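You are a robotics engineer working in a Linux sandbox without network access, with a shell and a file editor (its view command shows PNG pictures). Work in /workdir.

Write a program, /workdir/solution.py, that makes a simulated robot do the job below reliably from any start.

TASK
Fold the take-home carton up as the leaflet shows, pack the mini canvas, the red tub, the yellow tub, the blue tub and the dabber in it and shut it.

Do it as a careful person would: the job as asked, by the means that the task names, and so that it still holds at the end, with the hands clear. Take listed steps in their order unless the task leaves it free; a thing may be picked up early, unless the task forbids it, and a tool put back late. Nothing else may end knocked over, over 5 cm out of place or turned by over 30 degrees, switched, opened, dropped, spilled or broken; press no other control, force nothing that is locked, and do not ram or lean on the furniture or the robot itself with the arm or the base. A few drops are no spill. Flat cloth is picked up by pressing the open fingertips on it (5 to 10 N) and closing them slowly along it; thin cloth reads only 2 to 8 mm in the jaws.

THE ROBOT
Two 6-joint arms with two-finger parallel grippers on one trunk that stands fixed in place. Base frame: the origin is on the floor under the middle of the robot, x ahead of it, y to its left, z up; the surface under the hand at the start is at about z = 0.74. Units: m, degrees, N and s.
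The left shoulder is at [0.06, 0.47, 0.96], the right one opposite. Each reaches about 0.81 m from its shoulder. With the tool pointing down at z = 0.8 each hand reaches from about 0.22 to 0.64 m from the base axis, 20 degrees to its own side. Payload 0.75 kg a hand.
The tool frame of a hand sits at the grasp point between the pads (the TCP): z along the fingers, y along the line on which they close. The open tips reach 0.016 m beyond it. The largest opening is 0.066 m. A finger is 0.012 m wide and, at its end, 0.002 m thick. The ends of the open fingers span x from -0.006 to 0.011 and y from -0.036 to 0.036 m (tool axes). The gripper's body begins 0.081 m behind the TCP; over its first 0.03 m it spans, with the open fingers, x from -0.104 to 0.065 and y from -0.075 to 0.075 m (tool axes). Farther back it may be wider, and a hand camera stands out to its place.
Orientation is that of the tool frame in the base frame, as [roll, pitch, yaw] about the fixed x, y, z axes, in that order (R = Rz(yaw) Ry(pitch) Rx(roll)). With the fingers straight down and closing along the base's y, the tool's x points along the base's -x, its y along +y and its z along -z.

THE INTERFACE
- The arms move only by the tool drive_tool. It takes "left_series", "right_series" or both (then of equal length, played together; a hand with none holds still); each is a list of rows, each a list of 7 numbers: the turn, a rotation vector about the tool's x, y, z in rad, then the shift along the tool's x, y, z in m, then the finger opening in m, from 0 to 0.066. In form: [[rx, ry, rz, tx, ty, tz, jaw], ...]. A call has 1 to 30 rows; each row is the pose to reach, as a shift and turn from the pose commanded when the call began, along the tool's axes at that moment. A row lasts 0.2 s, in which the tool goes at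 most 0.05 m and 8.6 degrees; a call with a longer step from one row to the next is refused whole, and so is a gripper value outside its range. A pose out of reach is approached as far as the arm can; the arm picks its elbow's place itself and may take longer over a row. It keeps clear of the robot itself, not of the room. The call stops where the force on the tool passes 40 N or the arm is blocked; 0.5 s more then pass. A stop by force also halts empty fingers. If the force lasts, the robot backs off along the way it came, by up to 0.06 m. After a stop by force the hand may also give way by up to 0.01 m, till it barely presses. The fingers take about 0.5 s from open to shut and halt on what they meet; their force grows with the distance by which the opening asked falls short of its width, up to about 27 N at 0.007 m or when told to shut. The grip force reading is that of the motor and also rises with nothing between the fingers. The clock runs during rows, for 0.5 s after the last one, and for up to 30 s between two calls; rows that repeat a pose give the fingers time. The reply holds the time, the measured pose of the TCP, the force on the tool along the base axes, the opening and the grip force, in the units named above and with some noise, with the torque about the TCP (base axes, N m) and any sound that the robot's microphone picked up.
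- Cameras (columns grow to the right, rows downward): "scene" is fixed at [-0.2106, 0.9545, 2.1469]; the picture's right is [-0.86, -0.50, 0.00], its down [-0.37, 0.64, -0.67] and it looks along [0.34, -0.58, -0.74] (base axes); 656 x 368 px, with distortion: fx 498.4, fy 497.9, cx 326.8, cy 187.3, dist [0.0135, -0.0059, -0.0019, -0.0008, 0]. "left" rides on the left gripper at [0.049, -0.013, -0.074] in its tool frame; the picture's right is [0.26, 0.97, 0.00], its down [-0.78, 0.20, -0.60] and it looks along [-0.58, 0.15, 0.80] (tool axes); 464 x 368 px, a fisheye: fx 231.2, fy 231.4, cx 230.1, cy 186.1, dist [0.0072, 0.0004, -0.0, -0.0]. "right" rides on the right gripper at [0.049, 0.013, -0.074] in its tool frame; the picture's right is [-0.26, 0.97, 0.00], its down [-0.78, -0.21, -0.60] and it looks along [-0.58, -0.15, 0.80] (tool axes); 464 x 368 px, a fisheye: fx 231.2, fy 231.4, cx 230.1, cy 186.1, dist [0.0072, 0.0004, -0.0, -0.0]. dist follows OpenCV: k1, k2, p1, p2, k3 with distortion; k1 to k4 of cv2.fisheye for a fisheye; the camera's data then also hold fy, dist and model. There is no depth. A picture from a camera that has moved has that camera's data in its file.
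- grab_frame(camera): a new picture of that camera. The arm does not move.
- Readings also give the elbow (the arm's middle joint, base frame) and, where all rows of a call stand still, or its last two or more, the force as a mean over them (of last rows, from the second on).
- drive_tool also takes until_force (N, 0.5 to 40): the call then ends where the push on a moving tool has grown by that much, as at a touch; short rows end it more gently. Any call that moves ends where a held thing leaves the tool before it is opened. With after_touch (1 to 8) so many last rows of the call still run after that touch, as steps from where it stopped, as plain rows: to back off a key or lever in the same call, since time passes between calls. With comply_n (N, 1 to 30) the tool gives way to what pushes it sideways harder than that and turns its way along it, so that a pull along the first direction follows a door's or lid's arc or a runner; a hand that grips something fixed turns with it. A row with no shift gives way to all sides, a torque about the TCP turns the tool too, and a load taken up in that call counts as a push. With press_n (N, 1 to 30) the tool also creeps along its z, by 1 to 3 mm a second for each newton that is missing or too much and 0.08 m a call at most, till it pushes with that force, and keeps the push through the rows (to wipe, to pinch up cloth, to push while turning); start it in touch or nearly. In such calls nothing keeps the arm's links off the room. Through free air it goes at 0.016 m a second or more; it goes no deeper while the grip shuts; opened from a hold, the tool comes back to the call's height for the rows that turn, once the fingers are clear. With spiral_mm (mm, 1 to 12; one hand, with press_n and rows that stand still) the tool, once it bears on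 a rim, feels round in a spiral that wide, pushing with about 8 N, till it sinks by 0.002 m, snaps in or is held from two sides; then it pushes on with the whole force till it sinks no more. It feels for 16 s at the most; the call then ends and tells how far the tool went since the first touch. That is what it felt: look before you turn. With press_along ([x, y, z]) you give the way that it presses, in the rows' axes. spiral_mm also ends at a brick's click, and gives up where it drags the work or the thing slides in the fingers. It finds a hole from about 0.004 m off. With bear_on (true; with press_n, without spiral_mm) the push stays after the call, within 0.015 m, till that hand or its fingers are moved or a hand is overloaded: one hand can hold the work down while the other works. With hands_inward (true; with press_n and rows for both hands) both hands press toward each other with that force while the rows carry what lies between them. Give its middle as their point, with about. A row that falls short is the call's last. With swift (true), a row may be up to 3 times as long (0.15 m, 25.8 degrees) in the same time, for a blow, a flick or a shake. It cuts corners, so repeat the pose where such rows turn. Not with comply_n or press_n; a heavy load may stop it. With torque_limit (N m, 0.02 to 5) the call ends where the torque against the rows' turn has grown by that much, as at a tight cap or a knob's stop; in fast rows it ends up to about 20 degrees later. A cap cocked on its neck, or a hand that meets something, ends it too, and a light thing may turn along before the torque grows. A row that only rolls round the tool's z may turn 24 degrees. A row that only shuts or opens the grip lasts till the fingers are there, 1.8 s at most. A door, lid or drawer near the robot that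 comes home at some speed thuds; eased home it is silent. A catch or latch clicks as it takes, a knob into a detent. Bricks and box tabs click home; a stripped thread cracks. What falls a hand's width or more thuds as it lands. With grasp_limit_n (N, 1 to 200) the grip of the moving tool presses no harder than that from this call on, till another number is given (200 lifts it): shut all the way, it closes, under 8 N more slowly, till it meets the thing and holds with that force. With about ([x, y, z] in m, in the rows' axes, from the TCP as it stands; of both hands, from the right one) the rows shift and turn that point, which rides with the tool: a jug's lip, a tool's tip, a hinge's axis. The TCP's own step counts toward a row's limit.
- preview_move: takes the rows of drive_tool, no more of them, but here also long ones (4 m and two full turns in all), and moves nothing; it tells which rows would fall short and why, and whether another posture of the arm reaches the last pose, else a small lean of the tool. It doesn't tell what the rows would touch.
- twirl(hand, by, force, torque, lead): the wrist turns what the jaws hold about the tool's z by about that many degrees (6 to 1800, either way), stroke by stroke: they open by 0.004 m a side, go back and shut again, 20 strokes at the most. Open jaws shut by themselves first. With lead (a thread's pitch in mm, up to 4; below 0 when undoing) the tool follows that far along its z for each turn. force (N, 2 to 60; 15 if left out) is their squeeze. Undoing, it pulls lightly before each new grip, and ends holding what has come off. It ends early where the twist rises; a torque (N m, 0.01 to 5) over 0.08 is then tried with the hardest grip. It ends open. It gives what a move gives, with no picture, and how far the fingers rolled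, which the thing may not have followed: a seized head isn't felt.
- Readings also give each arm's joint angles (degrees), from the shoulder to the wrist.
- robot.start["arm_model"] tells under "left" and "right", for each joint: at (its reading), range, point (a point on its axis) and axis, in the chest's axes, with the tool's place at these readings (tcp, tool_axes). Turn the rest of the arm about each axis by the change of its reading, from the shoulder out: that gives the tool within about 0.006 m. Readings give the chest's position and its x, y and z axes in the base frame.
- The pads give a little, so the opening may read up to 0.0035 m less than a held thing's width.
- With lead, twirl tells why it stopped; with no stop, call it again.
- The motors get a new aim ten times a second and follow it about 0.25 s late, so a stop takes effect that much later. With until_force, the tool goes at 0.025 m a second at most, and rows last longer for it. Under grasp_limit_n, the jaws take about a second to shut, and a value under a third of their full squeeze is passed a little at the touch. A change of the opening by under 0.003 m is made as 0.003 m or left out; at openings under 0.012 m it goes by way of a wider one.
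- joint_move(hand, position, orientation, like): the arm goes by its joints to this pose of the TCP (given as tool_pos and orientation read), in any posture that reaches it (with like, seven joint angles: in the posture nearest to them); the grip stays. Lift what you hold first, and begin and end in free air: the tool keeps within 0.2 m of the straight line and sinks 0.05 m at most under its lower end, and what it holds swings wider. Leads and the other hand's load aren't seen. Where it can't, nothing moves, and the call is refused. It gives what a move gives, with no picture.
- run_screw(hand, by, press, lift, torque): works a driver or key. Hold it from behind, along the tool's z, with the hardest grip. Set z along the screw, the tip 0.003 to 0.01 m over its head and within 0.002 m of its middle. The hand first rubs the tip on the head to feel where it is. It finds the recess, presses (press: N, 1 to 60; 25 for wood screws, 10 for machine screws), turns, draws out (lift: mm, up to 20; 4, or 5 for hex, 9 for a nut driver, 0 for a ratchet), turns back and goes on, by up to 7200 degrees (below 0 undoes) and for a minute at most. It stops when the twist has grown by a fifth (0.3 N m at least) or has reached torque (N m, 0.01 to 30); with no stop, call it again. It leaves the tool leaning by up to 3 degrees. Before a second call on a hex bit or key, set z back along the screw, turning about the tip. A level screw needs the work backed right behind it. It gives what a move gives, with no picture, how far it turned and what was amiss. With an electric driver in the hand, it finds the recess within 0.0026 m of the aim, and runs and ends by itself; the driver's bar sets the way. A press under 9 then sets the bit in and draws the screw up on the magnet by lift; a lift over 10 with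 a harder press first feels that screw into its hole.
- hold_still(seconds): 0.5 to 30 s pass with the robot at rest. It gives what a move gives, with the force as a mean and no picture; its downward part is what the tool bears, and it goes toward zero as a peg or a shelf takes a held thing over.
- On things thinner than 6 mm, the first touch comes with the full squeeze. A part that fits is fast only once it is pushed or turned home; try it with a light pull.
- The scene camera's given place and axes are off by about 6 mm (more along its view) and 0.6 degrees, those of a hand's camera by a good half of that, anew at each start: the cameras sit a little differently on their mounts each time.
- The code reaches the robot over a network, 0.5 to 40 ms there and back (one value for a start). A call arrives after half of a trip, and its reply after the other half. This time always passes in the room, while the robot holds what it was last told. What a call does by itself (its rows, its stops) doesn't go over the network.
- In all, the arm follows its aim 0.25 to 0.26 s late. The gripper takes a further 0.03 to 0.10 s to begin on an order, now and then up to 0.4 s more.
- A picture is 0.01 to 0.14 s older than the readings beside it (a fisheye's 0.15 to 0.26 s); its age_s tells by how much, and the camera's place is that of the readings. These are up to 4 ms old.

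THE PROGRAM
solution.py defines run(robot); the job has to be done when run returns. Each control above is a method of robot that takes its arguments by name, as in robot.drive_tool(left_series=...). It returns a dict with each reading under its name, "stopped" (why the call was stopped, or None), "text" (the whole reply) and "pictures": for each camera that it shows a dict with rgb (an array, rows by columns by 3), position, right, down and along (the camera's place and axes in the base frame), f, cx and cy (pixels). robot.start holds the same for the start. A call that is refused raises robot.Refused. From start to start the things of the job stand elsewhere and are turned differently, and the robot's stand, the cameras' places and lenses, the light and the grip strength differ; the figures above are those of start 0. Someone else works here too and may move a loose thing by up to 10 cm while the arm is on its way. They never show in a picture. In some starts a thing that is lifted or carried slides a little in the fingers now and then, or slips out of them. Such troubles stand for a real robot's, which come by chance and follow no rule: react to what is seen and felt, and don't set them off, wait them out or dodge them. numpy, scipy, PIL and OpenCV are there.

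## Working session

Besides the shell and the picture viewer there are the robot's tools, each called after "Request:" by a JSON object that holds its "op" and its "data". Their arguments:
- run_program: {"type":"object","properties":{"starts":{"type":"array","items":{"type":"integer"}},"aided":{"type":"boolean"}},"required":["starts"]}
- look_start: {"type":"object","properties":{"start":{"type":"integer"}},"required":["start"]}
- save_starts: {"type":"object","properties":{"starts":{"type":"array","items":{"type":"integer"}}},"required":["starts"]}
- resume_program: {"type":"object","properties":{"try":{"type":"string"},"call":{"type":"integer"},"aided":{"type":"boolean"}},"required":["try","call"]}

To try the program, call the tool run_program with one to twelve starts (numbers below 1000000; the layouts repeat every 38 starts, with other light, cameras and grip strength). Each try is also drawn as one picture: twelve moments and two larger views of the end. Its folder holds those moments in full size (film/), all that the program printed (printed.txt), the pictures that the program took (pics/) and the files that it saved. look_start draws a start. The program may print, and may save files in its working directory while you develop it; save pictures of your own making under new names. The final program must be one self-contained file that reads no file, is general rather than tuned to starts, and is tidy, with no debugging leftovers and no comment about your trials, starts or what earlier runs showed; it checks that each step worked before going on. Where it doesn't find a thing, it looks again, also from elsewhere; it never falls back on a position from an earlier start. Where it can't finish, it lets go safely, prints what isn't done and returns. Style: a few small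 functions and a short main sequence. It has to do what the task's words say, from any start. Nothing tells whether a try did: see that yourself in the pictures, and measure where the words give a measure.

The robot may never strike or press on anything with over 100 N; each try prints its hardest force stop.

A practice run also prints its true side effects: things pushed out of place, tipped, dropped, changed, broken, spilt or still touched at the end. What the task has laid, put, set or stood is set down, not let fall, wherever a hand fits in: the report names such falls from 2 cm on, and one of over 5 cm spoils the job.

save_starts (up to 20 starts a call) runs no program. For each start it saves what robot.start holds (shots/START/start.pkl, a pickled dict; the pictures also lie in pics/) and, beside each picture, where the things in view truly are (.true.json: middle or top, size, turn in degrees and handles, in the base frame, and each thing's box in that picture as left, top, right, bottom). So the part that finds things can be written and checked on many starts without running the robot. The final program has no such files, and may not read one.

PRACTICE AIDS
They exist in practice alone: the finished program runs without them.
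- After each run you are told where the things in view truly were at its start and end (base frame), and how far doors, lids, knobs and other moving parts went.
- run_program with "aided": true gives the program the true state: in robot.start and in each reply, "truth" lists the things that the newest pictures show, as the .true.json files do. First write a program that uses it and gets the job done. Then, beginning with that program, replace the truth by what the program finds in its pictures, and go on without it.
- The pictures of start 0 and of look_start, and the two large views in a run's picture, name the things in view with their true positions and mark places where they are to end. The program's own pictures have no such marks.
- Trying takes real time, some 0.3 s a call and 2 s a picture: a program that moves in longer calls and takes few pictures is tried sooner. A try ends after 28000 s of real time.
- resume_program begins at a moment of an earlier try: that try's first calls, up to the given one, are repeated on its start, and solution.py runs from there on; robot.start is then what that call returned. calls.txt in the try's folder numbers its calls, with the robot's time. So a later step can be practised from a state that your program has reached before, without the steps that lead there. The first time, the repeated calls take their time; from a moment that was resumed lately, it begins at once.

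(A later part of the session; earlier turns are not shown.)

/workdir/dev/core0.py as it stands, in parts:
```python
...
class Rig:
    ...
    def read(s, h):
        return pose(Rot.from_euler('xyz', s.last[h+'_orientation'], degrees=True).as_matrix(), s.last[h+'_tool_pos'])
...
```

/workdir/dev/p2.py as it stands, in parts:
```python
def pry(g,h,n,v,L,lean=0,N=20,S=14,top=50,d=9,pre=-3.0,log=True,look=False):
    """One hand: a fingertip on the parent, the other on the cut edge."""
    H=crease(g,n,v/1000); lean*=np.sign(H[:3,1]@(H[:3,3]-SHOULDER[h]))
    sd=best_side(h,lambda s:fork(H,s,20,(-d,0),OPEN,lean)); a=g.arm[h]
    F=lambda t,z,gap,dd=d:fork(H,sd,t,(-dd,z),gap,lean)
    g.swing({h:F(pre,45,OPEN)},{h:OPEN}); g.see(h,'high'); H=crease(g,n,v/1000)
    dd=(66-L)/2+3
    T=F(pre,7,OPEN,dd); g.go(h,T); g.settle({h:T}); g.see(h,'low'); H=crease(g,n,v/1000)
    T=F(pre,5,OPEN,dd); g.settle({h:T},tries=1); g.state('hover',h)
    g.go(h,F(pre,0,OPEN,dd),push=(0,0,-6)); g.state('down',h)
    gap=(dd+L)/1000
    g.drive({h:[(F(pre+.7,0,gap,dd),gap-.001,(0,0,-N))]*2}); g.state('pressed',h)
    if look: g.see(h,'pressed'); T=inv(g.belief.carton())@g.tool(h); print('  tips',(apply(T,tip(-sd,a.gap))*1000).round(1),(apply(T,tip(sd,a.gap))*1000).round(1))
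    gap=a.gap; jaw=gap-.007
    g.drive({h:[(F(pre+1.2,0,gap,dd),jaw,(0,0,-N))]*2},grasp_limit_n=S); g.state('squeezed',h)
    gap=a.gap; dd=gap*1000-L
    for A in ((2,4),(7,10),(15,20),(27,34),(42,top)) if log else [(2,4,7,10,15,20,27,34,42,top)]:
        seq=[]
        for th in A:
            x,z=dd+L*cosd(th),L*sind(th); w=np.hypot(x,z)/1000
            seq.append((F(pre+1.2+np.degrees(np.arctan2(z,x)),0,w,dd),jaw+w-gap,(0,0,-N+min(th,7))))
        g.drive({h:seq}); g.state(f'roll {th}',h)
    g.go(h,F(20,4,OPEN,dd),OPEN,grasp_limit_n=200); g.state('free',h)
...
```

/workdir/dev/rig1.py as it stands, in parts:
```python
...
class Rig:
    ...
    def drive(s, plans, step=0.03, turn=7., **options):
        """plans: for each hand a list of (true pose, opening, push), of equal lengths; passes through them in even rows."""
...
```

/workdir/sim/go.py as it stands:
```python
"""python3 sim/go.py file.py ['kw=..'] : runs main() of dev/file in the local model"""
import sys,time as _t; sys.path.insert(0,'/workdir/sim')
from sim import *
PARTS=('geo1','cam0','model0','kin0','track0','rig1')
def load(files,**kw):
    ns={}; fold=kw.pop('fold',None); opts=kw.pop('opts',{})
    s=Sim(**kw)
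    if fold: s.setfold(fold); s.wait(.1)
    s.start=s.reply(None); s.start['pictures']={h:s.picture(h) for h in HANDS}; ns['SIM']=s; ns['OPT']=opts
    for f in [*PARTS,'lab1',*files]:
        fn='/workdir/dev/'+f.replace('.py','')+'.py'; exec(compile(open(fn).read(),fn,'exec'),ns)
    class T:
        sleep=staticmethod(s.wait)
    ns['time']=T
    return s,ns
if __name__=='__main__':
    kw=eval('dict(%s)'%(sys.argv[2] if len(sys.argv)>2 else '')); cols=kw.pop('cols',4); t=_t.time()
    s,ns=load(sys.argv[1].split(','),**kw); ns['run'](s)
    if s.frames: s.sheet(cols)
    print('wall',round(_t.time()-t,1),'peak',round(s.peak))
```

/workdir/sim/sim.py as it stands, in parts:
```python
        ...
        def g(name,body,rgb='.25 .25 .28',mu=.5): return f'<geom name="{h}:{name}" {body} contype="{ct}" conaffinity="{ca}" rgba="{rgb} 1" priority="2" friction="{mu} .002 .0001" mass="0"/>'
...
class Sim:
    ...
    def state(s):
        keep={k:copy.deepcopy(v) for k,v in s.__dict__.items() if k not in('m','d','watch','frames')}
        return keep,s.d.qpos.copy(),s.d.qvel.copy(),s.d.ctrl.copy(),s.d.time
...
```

```bash
cd /workdir; python3 - <<'E'
s=open('/workdir/dev/p2.py').read()
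s=s.replace("""    gap=(dd+L)/1000
    g.drive({h:[(F(pre+.7,0,gap,dd),gap-.001,(0,0,-N))]*2}); g.state('pressed',h)""","""    gap=(dd+L)/1000
    g.drive({h:[(F(pre+.4,0,gap,dd),gap,(0,0,-N))]*2}); g.state('pressed',h)""")
s=s.replace("""    gap=a.gap; jaw=gap-.007
    g.drive({h:[(F(pre+1.2,0,gap,dd),jaw,(0,0,-N))]*2},grasp_limit_n=S); g.state('squeezed',h)
    gap=a.gap; dd=gap*1000-L""","""    jaw=(L-3)/1000
    g.drive({h:[(F(pre+.4,0,gap,dd),jaw,(0,0,-N))]*2},grasp_limit_n=S); g.state('squeezed',h)
    gap=a.gap; dd=gap*1000-L""")
s=s.replace("F(pre+1.2+np.degrees(np.arctan2(z,x)),0,w,dd),jaw+w-gap,","F(pre+.4+np.degrees(np.arctan2(z,x)),0,w,dd),jaw,")
s=s.replace("gap,dd),gap,(0,0,-N))]*2}); g.state('pressed'","OPEN,dd),OPEN,(0,0,-N))]*2}); g.state('pressed'")
open('/workdir/dev/p2.py','w').write(s)
E
python3 sim/go.py p1,p2,f3 "C=(.40,-.06,0),off=1,edge=.22,cols=5,opts=dict(v=-50,lean=15)"
```

```text
 see right high 0.96 err [ 0.  -1.3  1.5] [ 2.   3.2 -0.8] off by [ 0.2  0.3 -0.2]
 see right low 0.96 err [-0.  -1.2  1.5] [ 1.7  3.2 -1. ] off by [ 0.1  0.3 -0.1]
#7 hover t=5.5 | r [-112 -45  8] e[0 0 1] F[-3 -6 8] gap 66.0/0 | | [0.4, -0.06, 0.741] 0 0
        
#8 down t=6.2 | r [-114 -47  3] e[-1 -1 1] F[-4 -6 14] gap 66.1/0 | | [0.4, -0.06, 0.741] 0 0
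       r:p>table[1,3,-9] 
#9 pressed t=7.1 | r [-113 -47  3] e[-1 -1 0] F[-5 -9 30] gap 65.6/0 | | [0.4, -0.06, 0.742] 0 0
       r:m>base[4,6,-26] 
 see right pressed 0.96 err [-0.1 -1.2  1.5] [ 1.5  3.1 -1.2] off by [ 0.1  0.3 -0.1]
  tips [-80.8 -46.9   3.8] [-146.3  -47.1    1.2]
#11 squeezed t=8.2 | r [-113 -48  3] e[-0 -1 0] F[-5 -8 30] gap 53.8/14 | | [0.403, -0.059, 0.742] 0 0
       r:p>sideL[15,-1,1] r:m>base[-12,5,-24] 
#12 roll 4 t=9.1 | r [-115 -48  4] e[2 -1 -0] F[-3 -8 23] gap 48.3/11 | | [0.404, -0.059, 0.742] 0 0
       r:p>sideL[12,0,1] r:m>base[-10,3,-17] r:m>sideL[-1,0,-1] 
#13 roll 10 t=10.0 | r [-116 -46  7] e[3 -1 -0] F[-3 -6 19] gap 45.3/0 | | [0.405, -0.059, 0.742] 1 0
       r:m>base[0,2,-13] 
#14 roll 20 t=10.9 | r [-115 -46  10] e[3 -1 -1] F[-3 -6 18] gap 45.0/0 | | [0.405, -0.059, 0.742] 1 0
       r:m>base[0,2,-12] 
#15 roll 34 t=11.8 | r [-112 -45  16] e[2 -1 -1] F[-3 -5 17] gap 44.7/0 | | [0.405, -0.059, 0.742] 1 0
       r:m>base[0,1,-12] 
#16 roll 50 t=13.1 | r [-108 -45  21] e[2 -1 -1] F[-3 -5 17] gap 44.4/0 | | [0.405, -0.059, 0.742] 1 0
       r:m>base[0,1,-12] 
#17 free t=14.4 | r [-123 -43  21] e[1 2 2] F[3 5 -8] gap 66.0/0 | | [0.406, -0.058, 0.741] 1 0
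        
 see right astride 0.96 err [-0.1 -1.4  1.7] [ 2.2  2.4 -1.3] off by [ 0.1  0.3 -0.1]
#21 down t=17.2 | r [-117 -48  4] e[-0 -2 0] F[-5 -7 15] gap 56.2/0 | | [0.407, -0.057, 0.742] 1 0
       r:m>base[2,3,-9] 
#22 squeeze t=17.9 | r [-114 -50  6] e[4 -1 -0] F[-2 -5 12] gap 38.8/0 | | [0.406, -0.057, 0.742] 0 0
       r:m>sideL[-1,1,-6] 
#23 squeeze t=18.6 | r [-113 -51  7] e[5 -2 -3] F[-1 -4 9] gap 29.2/0 | | [0.402, -0.057, 0.741] 0 0
       r:m>sideL[-2,0,-5] 
#24 squeeze t=19.3 | r [-117 -54  8] e[-0 -4 -8] F[-2 -4 6] gap 19.4/0 | | [0.398, -0.058, 0.741] -1 0
        
#25 squeeze t=20.0 | r [-117 -54  13] e[-0 -4 -8] F[-2 -4 6] gap 9.7/0 | | [0.395, -0.058, 0.741] -1 0
        
   !! force []
#26 squeeze t=21.0 | r [-109 -52  5] e[0 0 0] F[3 4 -3] gap 0.0/17 | | [0.4, -0.054, 0.742] -1 0
       r:p>sideL[0,0,-4] 
#27 squeeze t=22.1 | r [-55 -56 34] e[-2 -4 -7] F[-3 -3 5] gap 0.0/17 | | [0.4, -0.054, 0.741] -1 0
        
#28 squeeze t=23.0 | r [-47 -55 26] e[-3 -4 -8] F[-2 -3 4] gap 0.0/17 | | [0.4, -0.054, 0.741] -1 0
        
#30 free t=26.2 | r [-95 -55 58] e[-4 -2 -1] F[4 6 -9] gap 40.0/0 | | [0.4, -0.054, 0.741] -1 0
        
== mark 30 end
wall 9.4 peak 41
```

```bash
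cd /workdir; ls -la; ls dev sim scratch runs; cat b.sh r.sh; wc -l dev/*.py sim/*.py
```

```text
total 84
drwxr-xr-x 10 agent agent  4096 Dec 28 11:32 .
drwxr-xr-x 22 root  root   4096 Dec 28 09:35 ..
drwxr-xr-x  2 agent agent  4096 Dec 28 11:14 __pycache__
-rwxr-xr-x  1 agent agent   186 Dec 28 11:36 b.sh
drwxr-xr-x  2 agent agent  4096 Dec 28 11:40 dev
drwxr-xr-x  2 agent agent  4096 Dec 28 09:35 pics
-rwxr-xr-x  1 agent agent   264 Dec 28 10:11 r.sh
drwxr-xr-x 22 agent agent  4096 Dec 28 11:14 runs
drwxr-xr-x  2 agent agent  4096 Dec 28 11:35 scratch
drwxr-xr-x 22 agent agent  4096 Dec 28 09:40 shots
drwxr-xr-x  2 agent agent  4096 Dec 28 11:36 sim
-rw-r--r--  1 agent agent 36427 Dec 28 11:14 solution.py
drwxr-xr-x  3 agent agent  4096 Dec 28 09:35 start0
dev:
cam0.py
core0.py
e1.py
e2.py
e3.py
e4.py
e5.py
e6.py
e7.py
e8.py
e9.py
f1.py
f2.py
f3.py
geo1.py
kin0.py
lab0.py
lab1.py
model0.py
p1.py
p2.py
rig1.py
track0.py

runs:
002_start0
003_start0
004_start15
005_start15
006_start15
007_start15
008_start15
009_start15
010_start15
011_start15
012_start15
013_start15
014_start3
014_start41
014_start79
015_start3
015_start41
016_start3
017_start3
018_start3

scratch:
a.png
armfit.py
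armfit2.py
b.png
bundle.py
edge.py
fing.py
fing2.py
flatfit.py
geo.py
l.png
lib.py
lv.py
m.png
meanblank.npy
r.png
rect.py
t.py
v.py

sim:
go.py
sim.py
#!/bin/bash
cd /workdir/dev; cat geo1.py cam0.py model0.py kin0.py track0.py rig1.py lab1.py "$@" > ../solution.py; echo 'OPT={}' >> ../solution.py; python3 -m py_compile ../solution.py
#!/bin/bash
# r.sh try call files...
T=$1; N=$2; shift 2; /workdir/b.sh "$@"
python3 - <<PY
import pickle,glob
S=pickle.load(open(sorted(glob.glob('/workdir/runs/$T*'))[-1]+'/states.pkl','rb'))
open('/workdir/solution.py','a').write('\nRESUME=($N,%r)\n'%S[$N])
PY
   32 dev/cam0.py
   66 dev/core0.py
   24 dev/e1.py
   21 dev/e2.py
   15 dev/e3.py
   23 dev/e4.py
   18 dev/e5.py
   26 dev/e6.py
   21 dev/e7.py
   26 dev/e8.py
   24 dev/e9.py
    9 dev/f1.py
    2 dev/f2.py
    5 dev/f3.py
   19 dev/geo1.py
   25 dev/kin0.py
  127 dev/lab0.py
   83 dev/lab1.py
   50 dev/model0.py
   43 dev/p1.py
   36 dev/p2.py
  129 dev/rig1.py
  141 dev/track0.py
   20 sim/go.py
  244 sim/sim.py
 1229 total
```

```bash
cd /workdir; cat dev/geo1.py dev/cam0.py dev/model0.py dev/kin0.py
```

```text
import time
import cv2
import numpy as np
from scipy.spatial import ConvexHull
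from scipy.spatial.transform import Rotation as Rot

HANDS = ('left', 'right')
def unit(v):
    v = np.asarray(v, float); return v / np.linalg.norm(v)
def rot(axis, deg): return Rot.from_rotvec(unit(axis) * np.radians(deg)).as_matrix()
def pose(R, p):
    T = np.eye(4); T[:3, :3] = R; T[:3, 3] = p; return T
def inv(T): return pose(T[:3, :3].T, -T[:3, :3].T @ T[:3, 3])
def apply(T, p): return np.asarray(p) @ T[:3, :3].T + T[:3, 3]
def aim(z, y):
    z = unit(z); y = unit(np.asarray(y, float) - z * np.dot(y, z)); return np.column_stack([np.cross(y, z), y, z])
def turn_between(A, B): return Rot.from_matrix(B[:3, :3] @ A[:3, :3].T).as_rotvec()
def sind(a): return np.sin(np.radians(a))
def cosd(a): return np.cos(np.radians(a))
class Cam:
    """A picture with its lens and its place (camera to base)."""
    def __init__(s, pic):
        s.rgb = pic['rgb']; s.fish = pic.get('model') == 'fisheye'
        s.f = np.array([pic['f'], pic.get('fy', pic['f'])]); s.c = np.array([pic['cx'], pic['cy']])
        s.k = np.zeros(5); d = np.asarray(pic.get('dist', []), float); s.k[:len(d)] = d
        R = np.column_stack([pic['right'], pic['down'], pic['along']])
        s.T = pose(Rot.from_matrix(R).as_matrix(), pic['position'])
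    def lens(s, q):
        q = np.asarray(q, float); k = s.k
        if s.fish:
            r = np.hypot(q[..., 0], q[..., 1]) + 1e-12; t = np.arctan2(r, q[..., 2]); t2 = t * t
            xy = q[..., :2] * (t * (1 + t2 * (k[0] + t2 * (k[1] + t2 * (k[2] + t2 * k[3])))) / r)[..., None]
        else:
            z = np.maximum(q[..., 2], 1e-3); x, y = q[..., 0] / z, q[..., 1] / z; r2 = np.minimum(x * x + y * y, 3)
            g = 1 + r2 * (k[0] + r2 * (k[1] + r2 * k[4]))
            xy = np.stack([x * g + 2 * k[2] * x * y + k[3] * (r2 + 2 * x * x), y * g + k[2] * (r2 + 2 * y * y) + 2 * k[3] * x * y], -1)
        return xy * s.f + s.c
    def project(s, p, T=None):
        return s.lens(apply(inv(s.T if T is None else T), p))
    def ray(s, uv):
        xy = (np.asarray(uv, float) - s.c) / s.f; g = xy.copy()
        for _ in range(8):
            if s.fish:
                t = np.linalg.norm(g, axis=-1, keepdims=True) + 1e-12
                q = np.concatenate([g / t * np.sin(t), np.cos(t)], -1)
            else: q = np.concatenate([g, np.ones_like(g[..., :1])], -1)
            g = g + xy - (s.lens(q) - s.c) / s.f
        return q / np.linalg.norm(q, axis=-1, keepdims=True)
    def on_plane(s, uv, z, T=None):
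        T = s.T if T is None else T; d = s.ray(uv) @ T[:3, :3].T
        return T[:3, 3] + d * ((z - T[2, 3]) / d[..., 2])[..., None]
from scipy import ndimage
from scipy.spatial import ConvexHull
TABLE_Z = 0.74
CARD = 0.0028
def _mirror(half): return half + [(-u, v) for u, v in half[::-1]]
def _blank():
    """name: (parent, point on the crease, crease axis, outline), in mm on the flat blank."""
    P = {'base': (None, (0, 0), (1, 0), _mirror([(91.5, -96.5), (91.5, 96.5)])),
         'front': ('base', (0, -96.5), (-1, 0), _mirror([(93.6, -144.7), (93.6, -96.5)])),
         'top': ('front', (0, -144.7), (-1, 0), _mirror([(89.7, -151.5), (90, -144.7)])),
         'inner': ('top', (0, -151.5), (-1, 0), _mirror([(32.5, -196.1), (35, -199), (66, -199), (68.5, -196.1), (86.6, -196.1), (89.7, -151.5)])),
         'back': ('base', (0, 96.5), (1, 0), _mirror([(92, 96.5), (92, 144.5)])),
         'lid': ('back', (0, 144.5), (1, 0), _mirror([(86.7, 144.5), (86.7, 327.7)])),
         'flap': ('lid', (0, 327.7), (1, 0), _mirror([(81.5, 327.7), (69.5, 366.4)]))}
    for n, s in (('L', -1), ('R', 1)):
        f = lambda pts: [(s * u, v) for u, v in pts][::s]
        P['side' + n] = ('base', (s * 91.5, 0), (0, -s), f([(91.5, -93.3), (140, -93.3), (140, 93.3), (91.5, 93.3)]))
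        P['fear' + n] = ('side' + n, (0, -93.3), (-1, 0), f([(95.3, -152), (128, -152), (138.1, -133), (138.1, -93.3), (95.3, -93.3)]))
        P['bear' + n] = ('side' + n, (0, 93.3), (1, 0), f([(95.3, 93.3), (138.1, 93.3), (138.1, 128), (128, 147.1), (95.3, 147.1)]))
        P['wing' + n] = ('lid', (s * 86.7, 0), (0, -s), f([(86.7, 149.2), (97, 152.4), (107, 160.6), (117, 173.6), (127.3, 193), (127.3, 304.5), (86.7, 320.2)]))
    return {n: (p, np.array([*h, 0]) / 1000 + [0, 0, CARD / 2], np.array([*a, 0.]), np.array(o) / 1000) for n, (p, h, a, o) in P.items()}
PANELS = _blank()
SLOTS = [np.array([(s * 33, -92.1), (s * 69.5, -92.1), (s * 69.5, -87.3), (s * 33, -87.3)][::s]) / 1000 for s in (-1, 1)]

def fold(angles):
    """Each panel's place in the carton's frame at these crease angles."""
    F = {'base': np.eye(4)}
    for n, (parent, h, axis, _) in PANELS.items():
        if parent:
            R = rot(axis, angles.get(n, 0.)); F[n] = F[parent] @ pose(R, h - R @ h)
    return F

def inside(poly, q):
    a, b = poly, np.roll(poly, -1, 0); x, y = q[:, :1], q[:, 1:2]
    cross = ((a[:, 1] > y) != (b[:, 1] > y)) & (x < (b[:, 0] - a[:, 0]) * (y - a[:, 1]) / (b[:, 1] - a[:, 1] + 1e-12) + a[:, 0])
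    return cross.sum(1) % 2 == 1

def rim_points(step=0.004):
    """Points on the blank's cut outline: panel, place, outward normal."""
    out = []
    for n, (_, _, _, o) in PANELS.items():
        for a, b in zip(o, np.roll(o, -1, 0)):
            L = np.linalg.norm(b - a); d = (b - a) / L; k = int(L / step)
            for t in (np.arange(k) + .5) / max(k, 1):
                out.append((n, a + (b - a) * t, np.array([d[1], -d[0]])))
    names, p, nrm = (np.array(x) for x in zip(*out))
    gap = np.ones(len(p))
    for off in (0.006, 0.001):
        for _, _, _, o in PANELS.values(): gap[inside(o, p + off * nrm)] = off
    return names, p, nrm, gap
SHOULDER = {'left': np.array([0.06, 0.47, 0.96]), 'right': np.array([0.06, -0.47, 0.96])}
UPPER, KINK, FORE, HAND = np.hypot(0.3, 0.06), np.degrees(np.arctan(0.2)), 0.3, 0.1997
X, Y, Z = np.eye(3)
TOOL = np.array([[0, 0, 1], [0, 1, 0], [-1, 0, 0.]])
def joints_of(h, reading):
    q = np.delete(np.array(reading[h + '_joint angles'], float), 2)
    return q * ([-1, 1, 1, -1, 1, -1] if h == 'left' else 1)
def chain(h, q):
    """Tool pose, and each joint's point and axis."""
    R0 = rot(Z, q[0]); s = SHOULDER[h]
    e = s + R0 @ rot(Y, q[1] + KINK) @ Z * UPPER
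    R2 = R0 @ rot(Y, q[1] + q[2] - 90); w = e + R2[:, 0] * FORE
    R3 = R2 @ rot(X, q[3]); R5 = R3 @ rot(Y, q[4]) @ rot(X, q[5])
    return pose(R5 @ TOOL, w + R5[:, 0] * HAND), np.array([s, s, e, w, w, w]), np.array([Z, R0[:, 1], R0[:, 1], R2[:, 0], R3[:, 1], R5[:, 0]])
def solve(h, T, like=None):
    d = T[:3, 3] - HAND * T[:3, 2] - SHOULDER[h]; L = np.linalg.norm(d)
    q0 = np.degrees(np.arctan2(d[1], d[0]))
    bend = np.degrees(np.arccos(np.clip((L * L - UPPER ** 2 - FORE ** 2) / (2 * UPPER * FORE), -1, 1)))
    lean = np.degrees(np.arctan2(np.hypot(d[0], d[1]), d[2]) - np.arctan2(FORE * np.sin(np.radians(bend)), UPPER + FORE * np.cos(np.radians(bend))))
    q1, q2 = lean - KINK, bend + KINK
    M = (rot(Z, q0) @ rot(Y, q1 + q2 - 90)).T @ T[:3, :3] @ TOOL.T
    q4 = np.degrees(np.arccos(np.clip(M[0, 0], -1, 1))); q3 = np.degrees(np.arctan2(M[1, 0], -M[2, 0])); q5 = np.degrees(np.arctan2(M[0, 1], M[0, 2]))
    q = np.array([q0, q1, q2, q3, q4, q5])
    if like is not None and like[4] < 0: q[3:] = (q3 + 360) % 360 - 180, -q4, (q5 + 360) % 360 - 180
    return q, L
```

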